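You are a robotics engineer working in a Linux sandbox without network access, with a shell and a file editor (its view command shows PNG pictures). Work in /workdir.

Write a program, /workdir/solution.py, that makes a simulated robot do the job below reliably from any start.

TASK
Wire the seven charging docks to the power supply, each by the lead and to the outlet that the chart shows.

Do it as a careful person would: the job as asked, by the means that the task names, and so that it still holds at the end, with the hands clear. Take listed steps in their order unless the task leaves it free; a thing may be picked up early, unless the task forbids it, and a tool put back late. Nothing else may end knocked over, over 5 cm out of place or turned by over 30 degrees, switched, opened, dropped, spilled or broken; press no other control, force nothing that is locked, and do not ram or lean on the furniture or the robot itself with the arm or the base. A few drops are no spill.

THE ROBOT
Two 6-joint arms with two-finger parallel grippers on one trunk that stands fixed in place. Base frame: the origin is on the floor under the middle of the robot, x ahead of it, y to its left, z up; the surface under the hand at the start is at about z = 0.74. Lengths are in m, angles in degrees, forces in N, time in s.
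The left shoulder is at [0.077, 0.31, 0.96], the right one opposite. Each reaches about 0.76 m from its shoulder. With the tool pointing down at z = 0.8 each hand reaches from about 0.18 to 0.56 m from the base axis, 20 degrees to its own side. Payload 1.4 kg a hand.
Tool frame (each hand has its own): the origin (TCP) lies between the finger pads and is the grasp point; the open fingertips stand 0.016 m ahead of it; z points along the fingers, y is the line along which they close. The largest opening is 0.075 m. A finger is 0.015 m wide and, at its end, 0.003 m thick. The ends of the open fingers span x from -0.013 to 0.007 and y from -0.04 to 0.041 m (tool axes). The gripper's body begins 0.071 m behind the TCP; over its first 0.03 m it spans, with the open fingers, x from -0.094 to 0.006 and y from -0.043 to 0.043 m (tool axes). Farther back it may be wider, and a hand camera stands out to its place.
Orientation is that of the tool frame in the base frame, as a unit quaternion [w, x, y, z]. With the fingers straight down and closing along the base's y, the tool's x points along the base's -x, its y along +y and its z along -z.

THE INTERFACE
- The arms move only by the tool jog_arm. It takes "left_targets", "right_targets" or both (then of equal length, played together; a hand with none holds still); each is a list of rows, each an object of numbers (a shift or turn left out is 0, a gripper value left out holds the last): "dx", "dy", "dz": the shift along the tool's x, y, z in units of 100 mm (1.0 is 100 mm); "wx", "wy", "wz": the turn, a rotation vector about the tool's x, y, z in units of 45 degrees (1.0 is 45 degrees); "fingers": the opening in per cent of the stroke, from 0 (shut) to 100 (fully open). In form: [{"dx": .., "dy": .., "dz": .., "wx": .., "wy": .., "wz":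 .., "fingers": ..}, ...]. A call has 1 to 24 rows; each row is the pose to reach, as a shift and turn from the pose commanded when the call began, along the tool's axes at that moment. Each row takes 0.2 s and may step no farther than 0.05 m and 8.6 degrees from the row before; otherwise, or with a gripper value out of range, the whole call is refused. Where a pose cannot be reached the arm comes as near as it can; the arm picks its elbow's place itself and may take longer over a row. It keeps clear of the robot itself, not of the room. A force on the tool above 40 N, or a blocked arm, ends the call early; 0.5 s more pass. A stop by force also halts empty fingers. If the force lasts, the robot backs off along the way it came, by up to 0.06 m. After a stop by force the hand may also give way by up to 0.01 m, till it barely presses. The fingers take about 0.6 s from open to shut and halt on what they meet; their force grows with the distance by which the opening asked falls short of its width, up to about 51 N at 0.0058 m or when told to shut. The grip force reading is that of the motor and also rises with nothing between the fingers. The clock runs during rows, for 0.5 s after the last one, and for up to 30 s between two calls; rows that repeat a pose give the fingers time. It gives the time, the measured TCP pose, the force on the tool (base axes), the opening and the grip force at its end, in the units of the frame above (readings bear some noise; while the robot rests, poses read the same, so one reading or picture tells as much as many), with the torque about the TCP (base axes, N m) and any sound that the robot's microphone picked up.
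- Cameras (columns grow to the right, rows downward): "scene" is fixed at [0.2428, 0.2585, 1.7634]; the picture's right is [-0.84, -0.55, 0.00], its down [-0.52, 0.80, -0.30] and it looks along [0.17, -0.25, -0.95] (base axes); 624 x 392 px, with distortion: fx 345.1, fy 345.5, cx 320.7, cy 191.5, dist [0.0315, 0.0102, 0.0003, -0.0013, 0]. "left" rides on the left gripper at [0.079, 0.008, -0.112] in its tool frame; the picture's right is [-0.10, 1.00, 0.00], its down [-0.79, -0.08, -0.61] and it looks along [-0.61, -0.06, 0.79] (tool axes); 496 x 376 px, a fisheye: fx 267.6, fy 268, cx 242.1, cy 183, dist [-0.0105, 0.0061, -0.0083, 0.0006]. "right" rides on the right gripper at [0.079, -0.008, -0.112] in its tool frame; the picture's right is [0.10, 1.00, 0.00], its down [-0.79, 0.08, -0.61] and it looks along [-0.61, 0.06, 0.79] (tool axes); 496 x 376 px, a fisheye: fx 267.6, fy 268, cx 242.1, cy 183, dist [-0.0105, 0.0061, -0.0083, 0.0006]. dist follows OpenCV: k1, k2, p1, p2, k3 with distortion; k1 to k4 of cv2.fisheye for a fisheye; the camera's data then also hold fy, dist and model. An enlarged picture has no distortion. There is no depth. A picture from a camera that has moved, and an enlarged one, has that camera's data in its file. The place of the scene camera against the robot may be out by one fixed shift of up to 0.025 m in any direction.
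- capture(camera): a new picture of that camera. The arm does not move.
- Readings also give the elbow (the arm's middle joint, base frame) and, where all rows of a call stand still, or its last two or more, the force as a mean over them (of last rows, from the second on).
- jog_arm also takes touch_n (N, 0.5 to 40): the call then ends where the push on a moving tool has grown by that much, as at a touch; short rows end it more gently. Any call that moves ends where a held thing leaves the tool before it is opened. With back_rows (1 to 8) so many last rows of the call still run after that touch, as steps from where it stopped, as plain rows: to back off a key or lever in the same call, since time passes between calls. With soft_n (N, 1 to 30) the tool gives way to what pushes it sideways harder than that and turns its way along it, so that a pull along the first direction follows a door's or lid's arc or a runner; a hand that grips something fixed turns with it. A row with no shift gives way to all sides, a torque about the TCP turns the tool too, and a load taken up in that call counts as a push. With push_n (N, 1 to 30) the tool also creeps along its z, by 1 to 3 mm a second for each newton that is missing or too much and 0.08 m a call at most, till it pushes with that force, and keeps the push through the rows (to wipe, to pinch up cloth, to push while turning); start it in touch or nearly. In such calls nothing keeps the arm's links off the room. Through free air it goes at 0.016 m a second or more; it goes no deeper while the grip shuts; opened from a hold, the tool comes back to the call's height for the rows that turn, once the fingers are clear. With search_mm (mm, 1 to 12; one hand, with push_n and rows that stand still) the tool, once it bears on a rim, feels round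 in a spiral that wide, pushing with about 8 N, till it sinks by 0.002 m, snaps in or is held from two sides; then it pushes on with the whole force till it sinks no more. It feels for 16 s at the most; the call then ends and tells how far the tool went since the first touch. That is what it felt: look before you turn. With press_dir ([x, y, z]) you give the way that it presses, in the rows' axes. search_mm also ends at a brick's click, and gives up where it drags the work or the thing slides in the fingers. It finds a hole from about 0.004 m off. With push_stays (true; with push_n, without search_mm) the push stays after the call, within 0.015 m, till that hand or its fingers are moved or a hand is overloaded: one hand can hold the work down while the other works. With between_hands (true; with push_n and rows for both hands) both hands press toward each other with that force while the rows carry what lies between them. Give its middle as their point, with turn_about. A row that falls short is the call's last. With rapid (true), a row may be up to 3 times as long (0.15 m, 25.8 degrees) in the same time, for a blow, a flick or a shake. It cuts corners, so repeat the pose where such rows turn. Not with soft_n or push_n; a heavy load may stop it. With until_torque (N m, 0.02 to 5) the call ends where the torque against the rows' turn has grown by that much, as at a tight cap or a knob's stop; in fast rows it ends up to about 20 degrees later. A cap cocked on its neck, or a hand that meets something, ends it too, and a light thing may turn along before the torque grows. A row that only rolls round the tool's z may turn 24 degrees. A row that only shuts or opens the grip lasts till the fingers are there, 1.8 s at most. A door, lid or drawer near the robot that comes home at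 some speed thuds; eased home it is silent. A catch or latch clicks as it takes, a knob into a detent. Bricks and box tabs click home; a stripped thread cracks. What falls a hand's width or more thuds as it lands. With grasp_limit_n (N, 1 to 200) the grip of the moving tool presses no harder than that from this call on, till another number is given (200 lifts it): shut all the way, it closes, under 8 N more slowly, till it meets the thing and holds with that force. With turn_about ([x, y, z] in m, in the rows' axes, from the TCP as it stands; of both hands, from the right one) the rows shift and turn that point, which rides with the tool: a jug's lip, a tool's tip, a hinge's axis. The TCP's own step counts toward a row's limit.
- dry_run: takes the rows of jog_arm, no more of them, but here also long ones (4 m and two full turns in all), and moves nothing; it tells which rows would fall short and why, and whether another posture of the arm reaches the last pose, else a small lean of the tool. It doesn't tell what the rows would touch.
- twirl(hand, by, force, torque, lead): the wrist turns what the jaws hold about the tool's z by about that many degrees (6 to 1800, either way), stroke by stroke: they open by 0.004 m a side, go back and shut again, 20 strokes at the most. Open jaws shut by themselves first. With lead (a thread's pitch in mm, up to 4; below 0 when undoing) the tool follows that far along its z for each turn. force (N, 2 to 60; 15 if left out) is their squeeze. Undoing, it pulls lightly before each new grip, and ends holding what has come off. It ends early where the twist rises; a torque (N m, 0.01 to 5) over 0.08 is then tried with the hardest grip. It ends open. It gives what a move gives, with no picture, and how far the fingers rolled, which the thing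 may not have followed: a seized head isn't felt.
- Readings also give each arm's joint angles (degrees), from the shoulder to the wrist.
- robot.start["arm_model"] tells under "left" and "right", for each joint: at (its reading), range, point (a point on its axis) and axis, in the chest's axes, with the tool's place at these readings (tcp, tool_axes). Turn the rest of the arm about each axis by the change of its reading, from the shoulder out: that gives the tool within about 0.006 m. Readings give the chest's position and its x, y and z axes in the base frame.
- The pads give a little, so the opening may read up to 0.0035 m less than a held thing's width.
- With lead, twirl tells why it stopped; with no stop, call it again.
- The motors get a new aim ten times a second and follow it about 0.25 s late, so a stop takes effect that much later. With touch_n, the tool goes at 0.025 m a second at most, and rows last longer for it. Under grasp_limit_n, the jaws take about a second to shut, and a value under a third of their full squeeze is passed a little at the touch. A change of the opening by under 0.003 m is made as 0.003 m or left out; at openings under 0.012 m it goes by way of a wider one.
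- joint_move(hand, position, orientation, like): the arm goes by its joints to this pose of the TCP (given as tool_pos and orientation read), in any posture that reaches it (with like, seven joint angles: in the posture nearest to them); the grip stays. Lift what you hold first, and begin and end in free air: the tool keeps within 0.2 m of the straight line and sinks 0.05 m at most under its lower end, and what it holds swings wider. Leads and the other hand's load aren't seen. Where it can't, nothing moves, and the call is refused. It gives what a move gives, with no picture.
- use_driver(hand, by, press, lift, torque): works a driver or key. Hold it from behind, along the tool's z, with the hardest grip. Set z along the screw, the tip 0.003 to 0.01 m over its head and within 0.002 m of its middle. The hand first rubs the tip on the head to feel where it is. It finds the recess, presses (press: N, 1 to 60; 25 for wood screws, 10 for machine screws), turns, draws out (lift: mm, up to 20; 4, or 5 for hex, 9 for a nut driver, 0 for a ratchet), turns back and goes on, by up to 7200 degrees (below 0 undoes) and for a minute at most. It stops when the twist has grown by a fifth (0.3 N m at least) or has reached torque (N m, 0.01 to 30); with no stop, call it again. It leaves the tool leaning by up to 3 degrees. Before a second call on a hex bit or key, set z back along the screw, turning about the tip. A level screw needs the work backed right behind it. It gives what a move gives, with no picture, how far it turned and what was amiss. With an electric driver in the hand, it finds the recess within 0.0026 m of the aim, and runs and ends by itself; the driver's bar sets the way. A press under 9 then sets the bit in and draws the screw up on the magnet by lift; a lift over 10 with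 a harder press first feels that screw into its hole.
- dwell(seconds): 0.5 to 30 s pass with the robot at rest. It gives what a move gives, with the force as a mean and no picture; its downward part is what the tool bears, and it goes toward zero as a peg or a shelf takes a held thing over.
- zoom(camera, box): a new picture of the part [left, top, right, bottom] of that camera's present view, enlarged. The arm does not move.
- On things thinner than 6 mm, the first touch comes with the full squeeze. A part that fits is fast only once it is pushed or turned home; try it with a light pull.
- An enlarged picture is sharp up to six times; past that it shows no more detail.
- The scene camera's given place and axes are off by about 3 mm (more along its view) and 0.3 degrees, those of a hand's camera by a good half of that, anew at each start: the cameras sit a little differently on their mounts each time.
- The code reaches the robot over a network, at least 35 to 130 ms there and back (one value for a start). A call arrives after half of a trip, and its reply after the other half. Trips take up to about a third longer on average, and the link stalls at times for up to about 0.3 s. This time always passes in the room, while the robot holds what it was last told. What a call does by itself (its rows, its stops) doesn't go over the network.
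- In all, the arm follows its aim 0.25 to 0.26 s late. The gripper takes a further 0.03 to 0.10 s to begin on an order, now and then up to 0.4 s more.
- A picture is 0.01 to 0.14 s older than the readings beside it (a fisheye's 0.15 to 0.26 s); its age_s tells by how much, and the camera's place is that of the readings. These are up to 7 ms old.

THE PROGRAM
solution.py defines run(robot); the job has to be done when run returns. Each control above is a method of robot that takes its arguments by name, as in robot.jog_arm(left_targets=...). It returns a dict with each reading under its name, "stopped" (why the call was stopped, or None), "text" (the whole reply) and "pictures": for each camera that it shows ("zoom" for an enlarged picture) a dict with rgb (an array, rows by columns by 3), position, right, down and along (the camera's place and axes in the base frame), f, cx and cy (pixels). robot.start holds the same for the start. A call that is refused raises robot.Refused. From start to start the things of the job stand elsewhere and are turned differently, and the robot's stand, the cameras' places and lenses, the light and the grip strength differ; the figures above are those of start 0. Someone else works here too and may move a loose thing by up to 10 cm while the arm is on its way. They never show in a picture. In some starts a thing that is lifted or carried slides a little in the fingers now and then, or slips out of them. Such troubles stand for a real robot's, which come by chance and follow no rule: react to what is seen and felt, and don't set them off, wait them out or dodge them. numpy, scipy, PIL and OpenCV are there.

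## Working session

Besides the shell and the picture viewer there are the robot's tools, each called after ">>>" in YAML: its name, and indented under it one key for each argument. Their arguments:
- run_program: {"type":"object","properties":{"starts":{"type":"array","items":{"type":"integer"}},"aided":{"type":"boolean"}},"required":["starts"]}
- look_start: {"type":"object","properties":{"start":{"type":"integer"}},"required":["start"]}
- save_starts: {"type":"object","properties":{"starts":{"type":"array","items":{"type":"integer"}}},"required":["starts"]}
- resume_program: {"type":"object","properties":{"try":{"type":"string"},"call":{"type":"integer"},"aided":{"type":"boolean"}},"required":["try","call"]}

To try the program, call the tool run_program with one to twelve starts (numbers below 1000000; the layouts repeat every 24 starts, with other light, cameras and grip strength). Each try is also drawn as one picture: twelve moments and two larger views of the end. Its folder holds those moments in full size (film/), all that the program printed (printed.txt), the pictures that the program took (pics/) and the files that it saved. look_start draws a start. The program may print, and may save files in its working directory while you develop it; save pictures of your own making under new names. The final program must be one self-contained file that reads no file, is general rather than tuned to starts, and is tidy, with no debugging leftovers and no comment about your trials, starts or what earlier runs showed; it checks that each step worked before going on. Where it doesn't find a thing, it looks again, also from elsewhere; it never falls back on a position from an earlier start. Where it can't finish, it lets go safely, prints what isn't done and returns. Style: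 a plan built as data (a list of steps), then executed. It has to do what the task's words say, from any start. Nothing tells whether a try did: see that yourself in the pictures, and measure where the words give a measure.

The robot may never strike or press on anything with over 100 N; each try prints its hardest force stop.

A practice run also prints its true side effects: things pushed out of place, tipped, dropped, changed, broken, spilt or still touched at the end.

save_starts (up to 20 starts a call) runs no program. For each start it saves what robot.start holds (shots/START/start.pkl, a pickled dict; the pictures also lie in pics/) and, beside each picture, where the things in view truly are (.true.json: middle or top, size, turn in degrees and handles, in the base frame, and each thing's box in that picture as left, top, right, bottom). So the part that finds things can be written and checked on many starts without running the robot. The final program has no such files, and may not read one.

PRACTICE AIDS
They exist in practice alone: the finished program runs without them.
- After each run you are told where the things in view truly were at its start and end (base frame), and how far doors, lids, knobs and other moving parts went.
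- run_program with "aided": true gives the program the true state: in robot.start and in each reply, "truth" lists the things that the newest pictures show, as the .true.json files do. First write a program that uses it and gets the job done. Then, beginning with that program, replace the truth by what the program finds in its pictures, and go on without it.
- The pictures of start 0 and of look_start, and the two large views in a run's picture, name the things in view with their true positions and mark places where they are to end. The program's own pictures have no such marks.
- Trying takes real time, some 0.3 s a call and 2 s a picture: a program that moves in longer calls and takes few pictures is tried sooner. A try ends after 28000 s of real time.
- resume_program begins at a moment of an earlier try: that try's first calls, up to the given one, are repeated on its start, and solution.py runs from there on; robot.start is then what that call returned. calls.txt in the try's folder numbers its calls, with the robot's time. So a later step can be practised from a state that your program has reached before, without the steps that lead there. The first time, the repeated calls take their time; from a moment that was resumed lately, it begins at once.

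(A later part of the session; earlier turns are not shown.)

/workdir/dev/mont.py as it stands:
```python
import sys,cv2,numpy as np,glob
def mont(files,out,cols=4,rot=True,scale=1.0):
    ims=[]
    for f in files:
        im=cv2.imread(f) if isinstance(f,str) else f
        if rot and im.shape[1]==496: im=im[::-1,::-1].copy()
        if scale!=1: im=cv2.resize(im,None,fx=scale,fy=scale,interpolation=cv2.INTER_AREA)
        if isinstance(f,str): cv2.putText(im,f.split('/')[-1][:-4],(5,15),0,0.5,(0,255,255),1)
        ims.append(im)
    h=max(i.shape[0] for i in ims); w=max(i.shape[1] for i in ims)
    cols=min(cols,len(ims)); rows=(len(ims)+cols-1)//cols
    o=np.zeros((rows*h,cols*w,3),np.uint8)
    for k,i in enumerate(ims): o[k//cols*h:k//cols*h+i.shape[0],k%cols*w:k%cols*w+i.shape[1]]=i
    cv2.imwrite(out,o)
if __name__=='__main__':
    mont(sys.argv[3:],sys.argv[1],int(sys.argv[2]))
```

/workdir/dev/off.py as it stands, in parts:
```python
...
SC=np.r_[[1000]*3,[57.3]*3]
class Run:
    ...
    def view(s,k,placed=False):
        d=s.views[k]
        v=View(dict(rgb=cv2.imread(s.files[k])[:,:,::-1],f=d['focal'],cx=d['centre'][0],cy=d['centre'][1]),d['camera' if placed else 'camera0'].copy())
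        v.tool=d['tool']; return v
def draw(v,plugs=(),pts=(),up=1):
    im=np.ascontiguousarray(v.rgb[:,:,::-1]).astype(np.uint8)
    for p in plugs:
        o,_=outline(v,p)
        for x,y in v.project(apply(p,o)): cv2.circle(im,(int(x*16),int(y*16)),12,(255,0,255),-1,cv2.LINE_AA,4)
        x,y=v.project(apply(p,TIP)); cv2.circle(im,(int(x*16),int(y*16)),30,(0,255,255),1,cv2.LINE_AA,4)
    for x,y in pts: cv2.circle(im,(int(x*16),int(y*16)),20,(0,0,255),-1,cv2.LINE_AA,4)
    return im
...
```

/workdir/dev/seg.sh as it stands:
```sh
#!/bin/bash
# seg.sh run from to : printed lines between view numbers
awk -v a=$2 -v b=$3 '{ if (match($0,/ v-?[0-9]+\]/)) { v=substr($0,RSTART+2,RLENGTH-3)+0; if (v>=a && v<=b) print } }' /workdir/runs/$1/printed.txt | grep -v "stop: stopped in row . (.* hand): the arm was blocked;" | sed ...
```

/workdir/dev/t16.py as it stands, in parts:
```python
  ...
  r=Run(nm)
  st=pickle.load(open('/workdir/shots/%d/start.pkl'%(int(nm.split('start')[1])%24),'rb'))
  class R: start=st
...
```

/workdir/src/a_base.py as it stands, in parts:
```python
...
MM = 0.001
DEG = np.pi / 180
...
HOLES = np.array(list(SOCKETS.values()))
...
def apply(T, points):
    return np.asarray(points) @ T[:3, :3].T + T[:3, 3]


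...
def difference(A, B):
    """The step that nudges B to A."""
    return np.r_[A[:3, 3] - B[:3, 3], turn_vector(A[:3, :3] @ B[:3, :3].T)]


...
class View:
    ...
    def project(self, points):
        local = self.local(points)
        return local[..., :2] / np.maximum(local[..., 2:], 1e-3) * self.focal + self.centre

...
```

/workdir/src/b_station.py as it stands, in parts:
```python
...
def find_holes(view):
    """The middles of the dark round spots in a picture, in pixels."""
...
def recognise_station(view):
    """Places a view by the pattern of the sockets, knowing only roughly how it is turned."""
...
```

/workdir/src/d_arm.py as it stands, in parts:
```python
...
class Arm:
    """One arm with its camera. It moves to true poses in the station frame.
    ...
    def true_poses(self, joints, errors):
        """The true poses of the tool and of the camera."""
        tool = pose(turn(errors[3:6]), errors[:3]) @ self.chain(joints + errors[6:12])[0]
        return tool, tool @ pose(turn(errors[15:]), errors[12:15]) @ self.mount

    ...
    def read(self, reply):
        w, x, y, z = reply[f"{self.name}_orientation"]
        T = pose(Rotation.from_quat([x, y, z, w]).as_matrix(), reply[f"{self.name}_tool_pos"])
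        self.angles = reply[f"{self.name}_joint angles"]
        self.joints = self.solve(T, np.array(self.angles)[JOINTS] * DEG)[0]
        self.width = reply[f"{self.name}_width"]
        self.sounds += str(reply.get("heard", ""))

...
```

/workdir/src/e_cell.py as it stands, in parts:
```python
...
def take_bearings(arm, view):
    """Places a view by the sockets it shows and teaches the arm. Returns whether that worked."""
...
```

View /workdir/v/a.png

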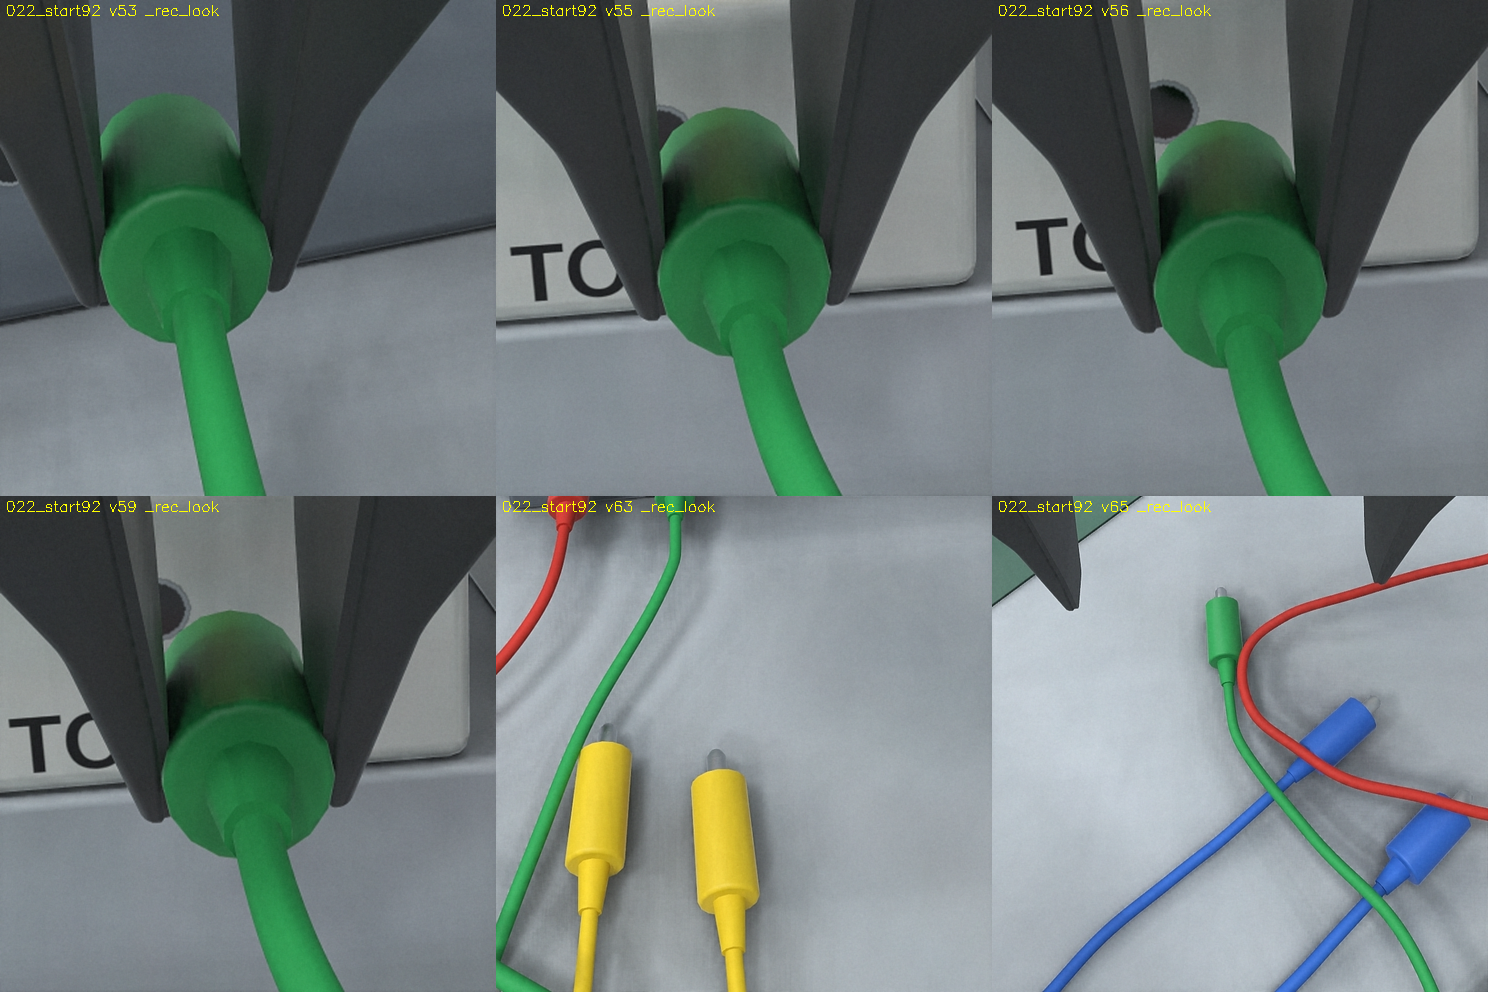

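```bash
cd /workdir; grep -E "choice|held|socket" runs/022_start92/printed.txt | sed 's/  */ /g' | awk '/choice/{a=$5} /held/{print $2,a,$4,$5,$6,$7,$8} /socket/{print $2,a,$3,$4,$5,$6,$7,$8}' | grep left | head -30; python3 - <<'P'
__name__='x'
exec(open('/workdir/dev/off.py').read())
r=Run('022_start92')
for k,v in enumerate(r.views[:70]):
    if v['hand']=='left' and ('calibrate' in v['tag'] or v['tag'].split('/')[1]=='insert'):
        w=r.view(k); h=find_holes(w); print(k,v['tag'],(v['tool'][:3,3]*1000).round(),len(h),difference(v['camera'],v['camera0'])*SC, (np.linalg.inv(v['tool'])@v['camera0'])[:3,3]*1000)
P
for d in runs/022*; do echo -n "$d "; grep -E "choice|held" $d/printed.txt | sed 's/  */ /g' | awk '/choice/{a=$5} /held/{s[a]+=$5; n[a]++} END{for(k in s) printf "%s %.1f ", k, s[k]/n[k]; print ""}'; done
```

```text
v31] left (9.6 3.1 -13.6 h0.2 p-4.5)
v35] left (10.9 5.6 -12.1 h-0.2 p-3.9)
v37] left (10.0 5.6 -11.6 h0.0 p-4.4)
v37] left socket True [-0. 5.82 -1.24] tip
v53] left (14.1 5.6 -11.4 h0.6 p-4.2)
v55] left (13.7 5.6 -11.3 h0.2 p-4.7)
v55] left socket False [ 0. 0. -0.6]
v56] left (13.8 5.6 -11.3 h0.2 p-4.9)
v56] left socket True [-0. 5.8 -2.84] tip
v57] left (13.7 5.6 -11.3 h0.2 p-5.0)
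v57] left socket False [0. 0. 1.] tip
v58] left (13.7 5.6 -11.3 h0.2 p-5.1)
v58] left socket False [ 0. 2. -1.]
v59] left (13.7 5.6 -11.3 h0.2 p-5.2)
v59] left socket True [-0. 3.74 -2.13] tip
v67] left (10.3 4.5 -15.5 h1.6 p-2.9)
v69] left (6.1 5.5 -14.3 h1.1 p1.5)
v70] left (6.2 5.5 -14.3 h1.1 p1.6)
v70] left socket True [ 0. 5.62 -2.05]
0 get_bearings/calibrate/_rec_look [361.  80. 918.] 16 [-499.07  168.8  -761.64    0.24    0.42    0.11] [  79.09    8.89 -112.68]
1 get_bearings/calibrate/_rec_look [-81. 150.  92.] 25 [-1.02  1.51 -1.44  0.15 -0.03  0.47] [  79.09    8.89 -112.68]
2 get_bearings/calibrate/_rec_look [-91. 198. 131.] 9 [-0.76 -3.69  1.28  0.09 -0.68  0.4 ] [  79.47    8.75 -113.09]
3 get_bearings/calibrate/_rec_look [-131.  119.  150.] 13 [ 1.86  1.68  0.81 -0.05 -0.9  -0.38] [  78.31   10.45 -113.81]
4 get_bearings/calibrate/_rec_look [-70.  91.  87.] 25 [-0.84  0.74 -0.82 -0.01  0.28 -0.1 ] [  78.85   10.22 -115.66]
36 connect/insert/_rec_look [ 28. 173.  66.] 8 [0. 0. 0. 0. 0. 0.] [  79.03   10.53 -115.9 ]
54 connect/insert/_rec_look [ 25. 265.  66.] 2 [0. 0. 0. 0. 0. 0.] [  79.03   10.53 -115.9 ]
68 connect/insert/_rec_look [ 28. 264.  70.] 3 [0. 0. 0. 0. 0. 0.] [  79.03   10.53 -115.9 ]
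runs/022_start59 left 1.2 right 0.1 
runs/022_start61 left 1.8 right -1.3 
runs/022_start62 left 1.1 right -0.2 
runs/022_start64 left 1.1 right -0.5 
runs/022_start66 left 2.4 right -1.4 
runs/022_start69 left 1.2 right -1.8 
runs/022_start70 left 1.0 right -0.2 
runs/022_start84 left 1.3 right -1.4 
runs/022_start87 left -0.1 right 0.1 
runs/022_start89 left 1.4 right 0.1 
runs/022_start92 left 5.3 right -0.9 
runs/022_start95 left -0.7 right -0.7 
```

```bash
cd /workdir; cat > dev/t59.py <<'P'
__name__='x'
exec(open('/workdir/dev/off.py').read())
r=Run('022_start92'); ims=[]
for k in (0,1,2,3,4,36):
    w=r.view(k); h=find_holes(w); res=recognise_station(w)
    if res: print(k,len(res[0]),res[0].round(2),np.sqrt(np.diag(np.linalg.inv(res[1]+np.diag([1e2]*3+[1e1]*3))))*SC)
    im=draw(w,[],w.project(HOLES))
    for x,y in h: cv2.circle(im,(int(x),int(y)),7,(0,255,0),1)
    ims.append(im[::-1,::-1])
mont(ims,'/workdir/v/a.png',3,rot=False)
P
python3 dev/t59.py
```

```text
0 7 [0.04 0.01 0.05 0.03 0.02 0.01 0.03] [1.69 1.43 1.95 0.14 0.36 0.2 ]
1 11 [0.05 0.06 0.1  0.04 0.04 0.09 0.08 0.01 0.05 0.06 0.03] [0.43 0.36 0.78 0.04 0.17 0.06]
2 7 [0.02 0.05 0.04 0.01 0.02 0.02 0.02] [1.12 0.66 1.26 0.09 0.29 0.11]
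3 7 [0.05 0.08 0.04 0.01 0.02 0.03 0.03] [3.3  2.4  4.6  0.32 0.91 0.27]
4 9 [0.03 0.01 0.06 0.07 0.04 0.03 0.07 0.11 0.07] [0.37 0.4  0.86 0.06 0.2  0.07]
```

View /workdir/v/a.png

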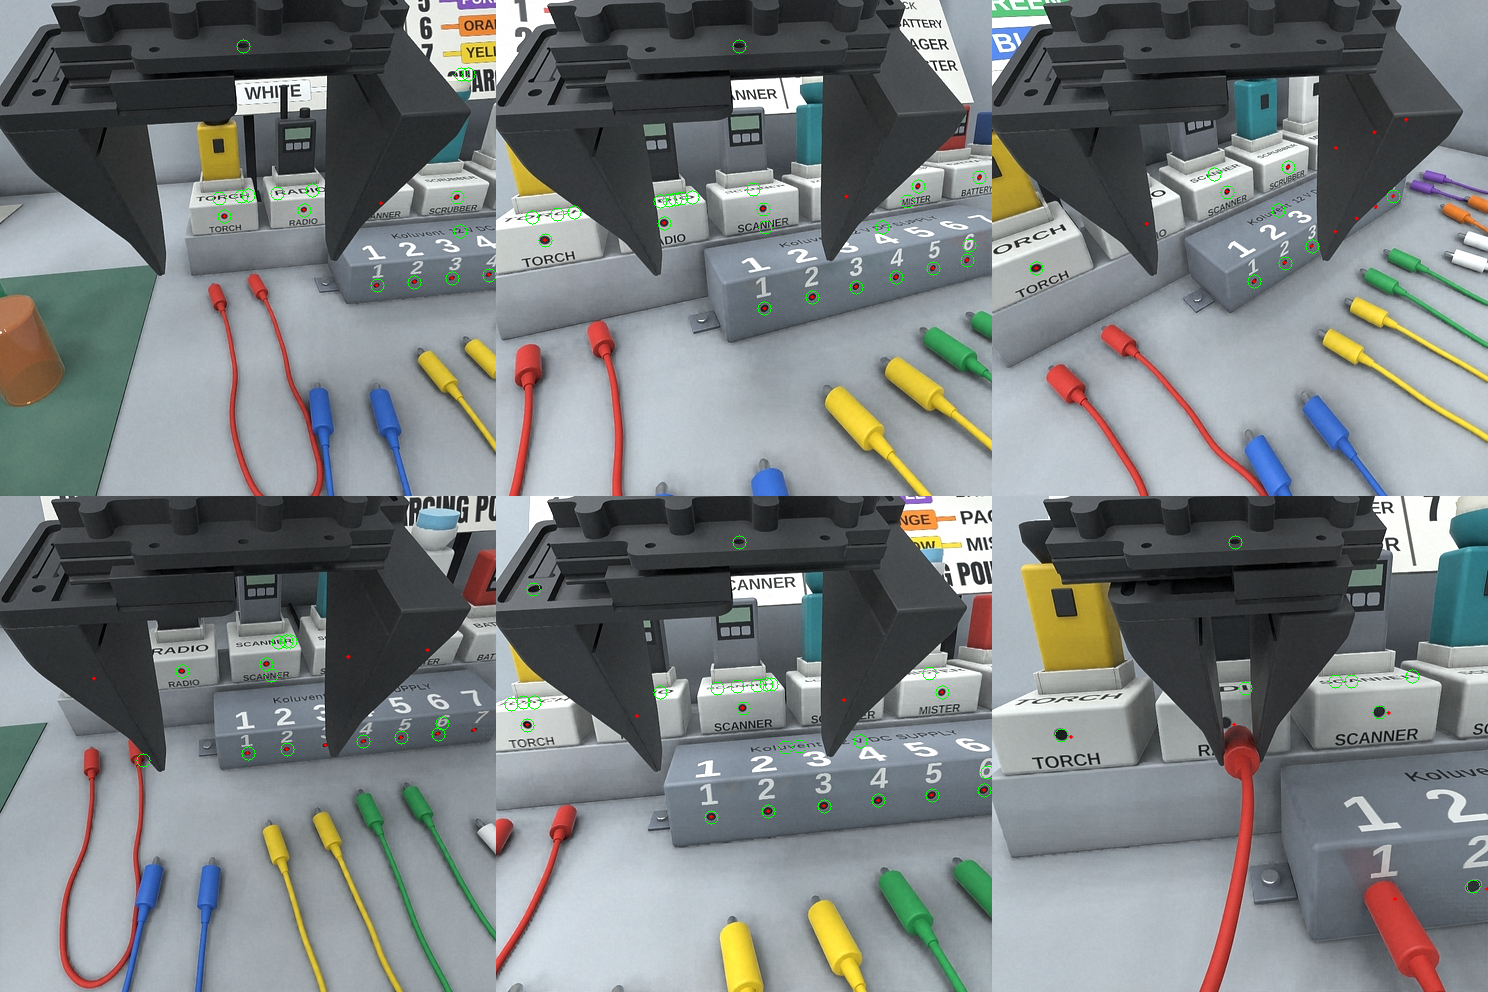

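```bash
cd /workdir; cat > dev/t60.py <<'P'
__name__='x'
exec(open('/workdir/dev/off.py').read())
def replay(name,hand,upto=200,verbose=True):
    r=Run(name)
    class R: start=dict(pickle.load(open('/workdir/shots/%d/start.pkl'%(int(name.split('start')[1])%24),'rb')))
    a=Arm(R,hand)
    for k,v in enumerate(r.views[:upto]):
        if v['hand']!=hand or not ('calibrate' in v['tag'] or v['tag'].split('/')[1]=='insert'): continue
        n=v['n']-2
        while hand+'_tool_pos' not in r.calls[n][2]: n-=1
        a.read(r.calls[n][2])
        w=r.view(k); w.camera=a.camera; c0=w.camera
        ok=take_bearings(a,w)
        if verbose: print(k,ok,(a.joints/DEG).round(),difference(w.camera,c0)*SC,'\n    off',a.errors[6:12]/DEG,'mount',a.errors[12:]*SC,'res',np.array([np.linalg.norm(wt@difference(s,a.true_poses(j,a.errors)[1])) for j,s,wt in a.sightings]).round(1))
    return a
if len(sys.argv)>1: replay(sys.argv[1],sys.argv[2],int(sys.argv[3]))
P
python3 dev/t60.py 022_start92 left 70; python3 - <<'P'
import pickle,json,glob
import numpy as np
for s in (0,20):
    st=pickle.load(open('/workdir/shots/%d/start.pkl'%s,'rb')); p=st['pictures']['left']; print({k:v for k,v in p.items() if k!='rgb'})
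P
ls runs/022_start92/pics | head -5
```

```text
0 True [ 39.  13. 104.  43. 105.  36.] [-499.58  169.51 -761.98    0.34    0.29    0.14] 
    off [ 0.    0.02  0.03  0.33  0.04 -0.11] mount [ 0.  0.  0. -0.  0.  0.] res [0.]
1 True [ 45.  32.  97.  20. 107.  26.] [-0.83  1.68 -1.6   0.15  0.07  0.39] 
    off [-0.    0.59  0.14 -1.52 -0.19 -1.04] mount [ 0.44 -0.12 -0.37  0.02  0.    0.01] res [1.3 1.1]
2 True [38. 30. 85. 44. 91.  3.] [-0.93 -3.24  1.56  0.21 -0.53  0.34] 
    off [-0.    0.08  0.7  -1.64 -1.   -0.44] mount [-0.34  1.55 -0.88 -0.14  0.06 -0.02] res [1.8 2.3 2.8]
3 True [47. 46. 53. 73. 98. 45.] [ 2.14  1.55  1.41 -0.07 -0.66 -0.25] 
    off [-0.   -0.15  1.72 -1.38 -0.25 -0.44] mount [-0.28  0.98 -2.8   0.06 -0.06 -0.01] res [2.  3.3 2.9 2.7]
4 True [ 51.  46.  72.  38. 116.  45.] [-0.34  0.54 -0.72  0.07  0.33  0.  ] 
    off [ 0.   -0.02  1.46 -1.5  -0.51 -0.48] mount [-0.11  1.22 -2.97  0.02 -0.12 -0.01] res [1.8 2.8 3.  3.6 1.7]
36 False [ 36.  51.  68.  32. 109.  31.] [0. 0. 0. 0. 0. 0.] 
    off [ 0.   -0.02  1.46 -1.5  -0.51 -0.48] mount [-0.11  1.22 -2.97  0.02 -0.12 -0.01] res [1.8 2.8 3.  3.6 1.7]
54 False [ 27.  39.  90.  18. 104.  22.] [0. 0. 0. 0. 0. 0.] 
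    off [ 0.   -0.02  1.46 -1.5  -0.51 -0.48] mount [-0.11  1.22 -2.97  0.02 -0.12 -0.01] res [1.8 2.8 3.  3.6 1.7]
68 False [ 26.  40.  86.  22. 102.  20.] [0. 0. 0. 0. 0. 0.] 
    off [ 0.   -0.02  1.46 -1.5  -0.51 -0.48] mount [-0.11  1.22 -2.97  0.02 -0.12 -0.01] res [1.8 2.8 3.  3.6 1.7]
{'position': array([0.1924, 0.454 , 1.1098]), 'right': array([0.0862, 0.9963, 0.004 ]), 'down': array([ 0.7989, -0.0715,  0.5973]), 'along': array([ 0.5953, -0.0483, -0.8021]), 'f': 267.6, 'cx': 242.1, 'cy': 183.0, 'fy': 268.0, 'dist': array([-0.0105,  0.0061, -0.0083,  0.0006]), 'model': 'fisheye', 'age_s': 0.19}
{'position': array([0.2308, 0.3818, 1.0858]), 'right': array([0.0869, 0.9962, 0.0058]), 'down': array([ 0.7985, -0.0732,  0.5976]), 'along': array([ 0.5957, -0.0474, -0.8018]), 'f': 267.6, 'cx': 242.1, 'cy': 183.0, 'fy': 268.0, 'dist': array([-0.0105,  0.0061, -0.0083,  0.0006]), 'model': 'fisheye', 'age_s': 0.247}
000_left.json
000_left.png
000_right.json
000_right.png
000_scene.json
```

```bash
cd /workdir; dev/seg.sh 022_start92 0 37 260 | grep -v "haul\|push" | head -50; python3 - <<'P'
__name__='x'
exec(open('/workdir/dev/off.py').read())
r=Run('022_start92')
for k in (4,5,6,28,29,30,31,35,36,37,53):
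    v=r.views[k]; print(k,v['hand'],v['tag'],v['centre'],round(v['focal']),difference(np.linalg.inv(v['tool'])@v['camera0'],np.linalg.inv(r.views[4]['tool'])@r.views[4]['camera0'])*SC, r.calls[v['n']-1][1])
P
```

```text
[c15 v5] survey left 230 red(29.2 239.9 -18.9 h11.7 p-7.9) red(17.8 284.8 -18.8 h13.1 p-8.9) blue(-123.1 161.2 -19.2 h-8.8 p-5.7) blue(-117.0 207.0 -19.2 h-7.9 p-6.3) yellow(-88.3 58.7 -19.2 h3.9 p-6.3) yellow(-105.7 103.5 -18.3 h7.7 p-0.5)
[c15 v5] ===== get_bearings ('right',)
[c34 v14] survey right -70 green(-71.2 -31.6 -19.2 h3.1 p-8.0) green(-72.7 14.5 -19.3 h4.5 p-7.7) white(-116.0 -78.8 -19.1 h10.6 p-5.9) white(-110.6 -122.3 -19.3 h4.2 p-6.8) orange(-80.6 -212.8 -18.8 h-15.3 p-5.1) yellow(-108.1 98.3 -17.5 h-158.7 p-1.6)
[c36 v15] survey right -230 white(-112.7 -78.0 -18.5 h13.7 p-5.7) purple(4.5 -252.7 -19.1 h3.6 p-6.2) purple(0.8 -206.3 -18.9 h4.9 p-6.9) orange(-63.5 -166.0 -18.9 h-13.6 p-6.3) orange(-76.3 -211.4 -19.0 h-12.0 p-6.1)
[c36 v15] ===== move_back ('blue',)
[c39 v16] survey left 184 blue(-120.7 157.4 -19.1 h-8.0 p-5.7) blue(-114.5 202.9 -19.4 h-5.0 p-7.1)
[c39 v16] ===== move_back ('yellow',)
[c42 v17] survey right 79 yellow(-93.0 105.4 -19.2 h8.6 p-7.1) yellow(-86.5 59.5 -19.1 h7.5 p-6.3)
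[c44 v18] crossing 0
[c44 v18] crossing 0
[c44 v18] choice move right 0.20 (-82.5 57.6 -19.2 h8.4 p-1.9) 2 place (-82.5 57.6 -19.2 h8.4 p-1.9) hold (11.0 0.0 -11.0 h0.0 p0.0)
[c47 v19] hover (-81.4 58.4 -17.5 h8.2 p-0.1) 1.00 (-84.4 57.8 -15.3 h8.3 p-2.2) 1.00 (-90.3 56.5 -11.0 h8.8 p-6.3) 0.65 (-82.1 58.2 -17.0 h8.2 p-0.4) 1.00
[c51 v19] down 0.5 [-1.68 -1.12 0.52]
[c52 v19] grip 0.0134
[c54 v20] held (11.9 -0.5 -11.1 h-0.1 p1.6) 0.91 heel [-9.28 0.51 -5.51] expected [-8.96 0. -5.65] w 0.0134
[c54 v20] fit False draped False
[c54 v20] put yellow (-140.0 70.0 -17.5 h0.0 p0.0)
[c63 v21] survey right 88 yellow(-128.2 96.8 -19.4 h-3.6 p-6.7) yellow(-142.1 68.6 -19.5 h0.3 p-7.0)
[c63 v21] ===== connect ('outlet 1',)
[c65 v22] survey right 262 red(20.6 283.3 -18.7 h12.8 p-7.3) red(32.2 238.2 -18.9 h11.4 p-7.5)
[c68 v23] crossing 0
[c68 v23] crossing 0
[c68 v23] choice insert right 0.01 (37.7 242.2 -19.8 h14.1 p-0.4) 2 place (37.7 242.2 -19.8 h14.1 p-0.4) hold (11.2 0.0 -12.2 h0.0 p-6.0)
[c72 v24] hover (40.8 239.9 -16.6 h13.8 p1.5) 1.00 (37.3 238.8 -14.6 h13.9 p-0.5) 1.00 (30.2 236.6 -10.7 h14.6 p-3.7) 0.65 (38.9 239.3 -15.5 h13.8 p0.5) 1.00
[c75 v24] down 2.4 [0.88 2.29 1.05]
[c76 v24] grip 0.0136
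[c78 v25] held (9.1 -0.5 -12.0 h0.4 p-5.0) 0.91 heel [-5.83 0.49 -5.42] expected [-6.09 0. -4.57] w 0.0134
[c78 v25] fit True draped False
[c78 v25] swing
[c87 v27] held (9.2 -0.6 -11.3 h0.2 p-4.8) 0.91 heel [-5.89 0.62 -6.11] expected [-5.83 0.49 -5.42] w 0.0134
[c87 v27] socket True [ 0. -1.24 0.17] tip [-12.48 2.4 1.23] bias [ 0.1 -0.12 -0.21 -0.08 0.32 -0.13] elbow 106
[c93 v27] near [-7.45 0.24 -0.33]
[c94 v27] poke [ 4.98 0.09 -0.61]
[c103 v27] ===== connect ('radio dock',)
[c107 v28] survey left 283 red(-9.1 258.7 -18.9 h17.1 p-7.3)
[c109 v29] crossing 0
[c109 v29] choice insert left 0.01 (-7.8 266.6 -20.4 h20.5 p-2.7) 1 place (-7.8 266.6 -20.4 h20.5 p-2.7) hold (11.2 0.0 -12.2 h0.0 p-6.0)
[c112 v30] hover (-9.7 268.6 -18.7 h20.4 p0.0) 1.00 (-12.3 267.8 -17.0 h20.3 p-1.7) 1.00 (-18.2 265.5 -10.7 h19.7 p-2.2) 0.33 (-10.5 268.4 -18.2 h20.4 p-0.3) 1.00
[c115 v30] down 1.0 [ 0.57 -0.44 0.98]
[c116 v30] grip 0.0136
[c118 v31] held (9.6 3.1 -13.6 h0.2 p-4.5) 0.2 heel [-6.52 -3.04 -3.78] expected [-6.53 0. -4.28] w 0.0134
[c118 v31] TROUBLE the red plug sits badly in the fingers
[c123 v31] ===== connect ('radio dock',)
[c125 v32] survey left 271 red(-111.0 272.4 -19.7 h38.7 p-6.5)
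[c127 v33] crossing 0
[c127 v33] choice insert left 0.01 (-110.6 275.0 -20.1 h41.4 p-4.0) 1 place (-110.6 275.0 -20.1 h41.4 p-4.0) hold (11.2 0.0 -12.2 h0.0 p-6.0)
[c130 v34] hover (-111.3 278.4 -17.0 h41.3 p-1.3) 1.00 (-113.4 276.8 -15.4 h41.1 p-2.8) 1.00 (-117.5 273.5 -12.1 h41.0 p-5.9) 0.87 (-112.2 277.7 -16.3 h41.2 p-1.9) 1.00
[c133 v34] down 0.7 [ 0.17 -0.55 0.67]
[c134 v34] grip 0.0134
[c136 v35] held (10.9 5.6 -12.1 h-0.2 p-3.9) 0.81 heel [-7.74 -5.6 -5.31] expected [-8.41 0. -5.22] w 0.0134
4 left get_bearings/calibrate/_rec_look [241.4 275.4] 333 [0. 0. 0. 0. 0. 0.] {'camera': 'left', 'box': [95, 20, 395, 320]}
5 left get_bearings/survey/_rec_look [267.1 358.4] 329 [ 0.19  0.31 -0.24 -0.03 -0.04 -0.01] {'camera': 'left', 'box': [87, 4, 380, 244]}
6 right get_bearings/calibrate/_rec_look [241.4 275.4] 333 [  0.56 -18.78   3.5   -0.14   0.24 -11.13] {'camera': 'right', 'box': [95, 20, 395, 320]}
28 left find/survey/_rec_look [279.2 366.5] 359 [ 0.19  0.31 -0.24 -0.03 -0.04 -0.01] {'camera': 'left', 'box': [92, 3, 365, 246]}
29 left take/inspect/_rec_look [244.9 519.7] 640 [ 0.19  0.31 -0.24 -0.03 -0.04 -0.01] {'camera': 'left', 'box': [173, 5, 313, 173]}
30 left grasp/hover/_rec_look [226.5 513.1] 1033 [ 0.19  0.31 -0.24 -0.03 -0.04 -0.01] {'camera': 'left', 'box': [188, 68, 306, 171]}
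31 left take/check_hold/_rec_look [292.3 453.2] 1603 [ 0.19  0.31 -0.24 -0.03 -0.04 -0.01] {'camera': 'left', 'box': [195, 110, 275, 190]}
35 left take/check_hold/_rec_look [286.5 434.6] 1606 [ 0.19  0.31 -0.24 -0.03 -0.04 -0.01] {'camera': 'left', 'box': [196, 113, 276, 193]}
36 left connect/insert/_rec_look [241.4 275.4] 333 [ 0.19  0.31 -0.24 -0.03 -0.04 -0.01] {'camera': 'left', 'box': [95, 20, 395, 320]}
37 left measure/check_hold/_rec_look [223.3 434.2] 1606 [ 0.19  0.31 -0.24 -0.03 -0.04 -0.01] {'camera': 'left', 'box': [206, 113, 286, 193]}
53 left take/check_hold/_rec_look [286.2 428.6] 1608 [ 0.19  0.31 -0.24 -0.03 -0.04 -0.01] {'camera': 'left', 'box': [196, 114, 276, 194]}
```

```bash
cd /workdir; cat > dev/t61.py <<'P'
__name__='x'
exec(open('/workdir/dev/off.py').read())
import re
for d in sorted(glob.glob('/workdir/runs/02[12]_*')):
    r=Run(d.split('/')[-1]); H={'left':[],'right':[]}; S={'left':[],'right':[]}
    for l in open(d+'/printed.txt'):
        m=re.match(r'\[c\d+ v(\d+)\] held \((\S+) (\S+) (\S+) .*?\) (\S+)',l)
        if m and float(m.group(5))>0.5:
            v=r.views[int(m.group(1))]; M=np.linalg.inv(v['tool'])@v['camera0']
            v0=[w for w in r.views if w['hand']==v['hand']][0]; M0=np.linalg.inv(v0['tool'])@v0['camera0']
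            # where the plug would be with the given mount
            P=apply(M0@np.linalg.inv(M),[0,float(m.group(3))*MM,0.008])
            H[v['hand']].append((float(m.group(3)),P[1]*1000))
        m=re.match(r'\[c\d+ v(\d+)\] socket True \[(.*?)\]',l)
        if m: S[r.views[int(m.group(1))]['hand']].append([float(x) for x in m.group(2).split()][1:])
    n={h:sum(v['hand']==h and 'calibrate' in v['tag'] for v in r.views) for h in H}
    print(d.split('_')[-1],*['| %s n%d held %.1f given %.1f sock %s'%(h[0],n[h],*np.mean(H[h],0),np.abs(S[h]).max(0) if S[h] else '') for h in H])
P
python3 dev/t61.py
```

```text
start48 | l n8 held -0.1 given 0.2 sock [1.21 0.57] | r n8 held -0.6 given -0.8 sock [1.1  1.11]
start49 | l n5 held 1.2 given -0.4 sock [1.29 0.41] | r n8 held 1.2 given 2.4 sock [1.71 1.03]
start50 | l n8 held 2.2 given 0.0 sock [1.93 0.77] | r n8 held -0.2 given 0.5 sock [2.   1.41]
start51 | l n8 held 2.0 given 0.3 sock [1.4  0.78] | r n8 held -2.1 given -2.1 sock [2.25 2.48]
start52 | l n8 held 2.1 given 0.6 sock [1.09 0.69] | r n8 held -0.0 given -2.6 sock [1.1  2.96]
start53 | l n8 held 1.9 given 0.2 sock [1.57 1.56] | r n8 held -2.8 given -2.4 sock [1.2  1.62]
start54 | l n8 held 2.3 given -0.8 sock [1.88 1.76] | r n8 held -1.2 given -0.9 sock [1.72 1.39]
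start55 | l n8 held 1.0 given 0.5 sock [1.34 2.05] | r n8 held 0.5 given 1.0 sock [1.5  1.16]
start56 | l n8 held 0.7 given -0.9 sock [2.01 1.85] | r n8 held 1.1 given 0.1 sock [1.9  1.04]
start57 | l n6 held -0.1 given -0.0 sock [1.71 2.39] | r n8 held -1.3 given 0.4 sock [1.76 1.7 ]
start58 | l n8 held 1.6 given -0.1 sock [1.82 1.97] | r n8 held 0.7 given 0.4 sock [1.03 0.82]
start91 | l n8 held 2.0 given 0.1 sock [1.41 1.37] | r n8 held 0.3 given 1.7 sock [1.55 0.79]
start59 | l n8 held 1.2 given -1.8 sock [1.26 1.64] | r n8 held 0.1 given 2.0 sock [1.04 1.06]
start61 | l n8 held 1.8 given -0.3 sock [1.17 1.88] | r n8 held -1.3 given 0.6 sock [0.94 1.14]
start62 | l n8 held 1.1 given -0.7 sock [1.35 1.83] | r n8 held -0.2 given -0.9 sock [0.86 1.07]
start64 | l n8 held 1.1 given 0.1 sock [1.5  2.06] | r n8 held -0.5 given 0.3 sock [1.4  0.79]
start66 | l n8 held 2.4 given 0.3 sock [1.3  0.72] | r n8 held -1.4 given -0.5 sock [1.52 1.02]
start69 | l n8 held 1.2 given 1.8 sock [1.49 0.56] | r n8 held -1.8 given -2.0 sock [1.12 1.48]
start70 | l n8 held 1.0 given 0.6 sock [1.1  0.96] | r n8 held -0.2 given 0.7 sock [1.09 1.18]
start84 | l n8 held 1.3 given -1.4 sock [1.61 1.04] | r n8 held -1.4 given -0.0 sock [1.3  1.41]
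start87 | l n8 held -0.1 given -1.5 sock [1.6  0.58] | r n8 held 0.1 given 0.7 sock [2.16 1.19]
start89 | l n8 held 1.4 given 1.0 sock [1.75 1.59] | r n8 held 0.1 given -1.1 sock [1.68 0.92]
start92 | l n5 held 5.6 given 3.9 sock [5.82 2.84] | r n8 held -0.9 given -0.8 sock [1.58 0.96]
start95 | l n8 held -0.7 given -1.0 sock [1.06 1.61] | r n8 held -0.7 given -1.2 sock [1.55 1.36]
```

```bash
cd /workdir; cat > dev/t62.py <<'P'
__name__='x'
exec(open('/workdir/dev/off.py').read())
ims=[]
for n,ks in (('022_start92',(0,4,5,16,28,36)),('022_start64',(0,)),('022_start95',(0,))):
    r=Run(n); v0=r.views[ks[0]]; M0=np.linalg.inv(v0['tool'])@v0['camera0']
    for k in ks:
        w=r.view(k); w.camera=M0; h=r.views[k]['width']/2
        pts=w.project(np.array([(x,s*(h/MM),16) for s in (-1,1) for x in (-6,0,6)]+[(0,0,16)])*MM)
        im=draw(w,[],pts); c=pts[-1].astype(int)
        im=cv2.copyMakeBorder(im,200,200,200,200,0)[c[1]+200-50:c[1]+200+70,c[0]+200-120:c[0]+200+120]
        im=cv2.resize(im[::-1,::-1],None,fx=2,fy=2); cv2.putText(im,n+' %d'%k,(5,15),0,0.5,(0,255,255),1); ims.append(im)
cv2.imwrite('v/a.png',np.vstack([np.hstack((ims+[ims[0]*0])[k:k+3]) for k in (0,3,6)]))
P
python3 dev/t62.py; python3 - <<'P'
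import pickle
L=pickle.load(open('/workdir/runs/022_start92/log.pkl','rb'))
for i,c in enumerate(L['calls'][:40]):
    if 'left_tool_pos' in c[2]: print(i,c[0],list(c[1])[0],c[2]['left_tool_pos'],c[2]['left_wrist_force'],c[2].get('stopped'))
P
```

```text
0 joint_move hand [0.3075, 0.3765, 0.9721] [-0.3, -0.4, -0.3] None
1 jog_arm right_targets [0.3075, 0.3765, 0.9721] [-0.5, -0.9, 0.1] None
2 joint_move hand [0.3075, 0.3765, 0.9721] [0.7, 0.0, 0.0] None
3 jog_arm left_targets [0.3605, 0.0807, 0.9175] [-2.9, 4.7, -1.1] None
5 jog_arm left_targets [0.4181, -0.0191, 0.8549] [-5.1, 6.2, 0.8] None
7 jog_arm left_targets [0.4085, 0.0277, 0.8956] [-7.2, 4.1, -1.0] None
9 jog_arm left_targets [0.3669, -0.0459, 0.9168] [-7.2, 8.9, -3.7] None
11 jog_arm left_targets [0.4249, -0.0785, 0.854] [2.0, -1.9, 1.9] None
13 jog_arm left_targets [0.2836, 0.0662, 0.927] [4.1, -5.0, 0.2] None
15 jog_arm left_targets [0.2982, 0.3315, 1.0064] [-5.6, -2.0, -2.4] None
16 jog_arm right_targets [0.2982, 0.3318, 1.0066] [-4.5, -2.0, -3.4] None
18 jog_arm right_targets [0.2984, 0.3319, 1.0068] [-4.6, -2.2, -3.5] None
20 jog_arm right_targets [0.2986, 0.3322, 1.007] [-4.7, -2.3, -4.5] None
22 jog_arm right_targets [0.2988, 0.3323, 1.0071] [-4.6, -0.9, -1.7] None
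24 jog_arm right_targets [0.299, 0.3324, 1.0073] [-4.0, -1.0, -2.2] None
26 jog_arm right_targets [0.2991, 0.3325, 1.0074] [-4.1, -1.5, -2.5] None
28 jog_arm right_targets [0.2993, 0.3325, 1.0076] [-4.1, -1.3, -1.7] None
30 jog_arm right_targets [0.2993, 0.3325, 1.0077] [-3.8, -1.3, -3.2] None
32 jog_arm right_targets [0.2995, 0.3326, 1.0078] [-3.6, -0.8, -1.8] None
34 jog_arm right_targets [0.2996, 0.3327, 1.0079] [-2.4, -1.3, -1.2] None
36 jog_arm right_targets [0.2997, 0.3327, 1.0079] [-3.7, -0.9, -2.5] None
37 jog_arm left_targets [0.2843, 0.0158, 0.9279] [-5.1, 7.2, -2.8] None
39 jog_arm left_targets [0.2962, 0.3332, 1.007] [-5.8, -1.2, -4.7] None
```

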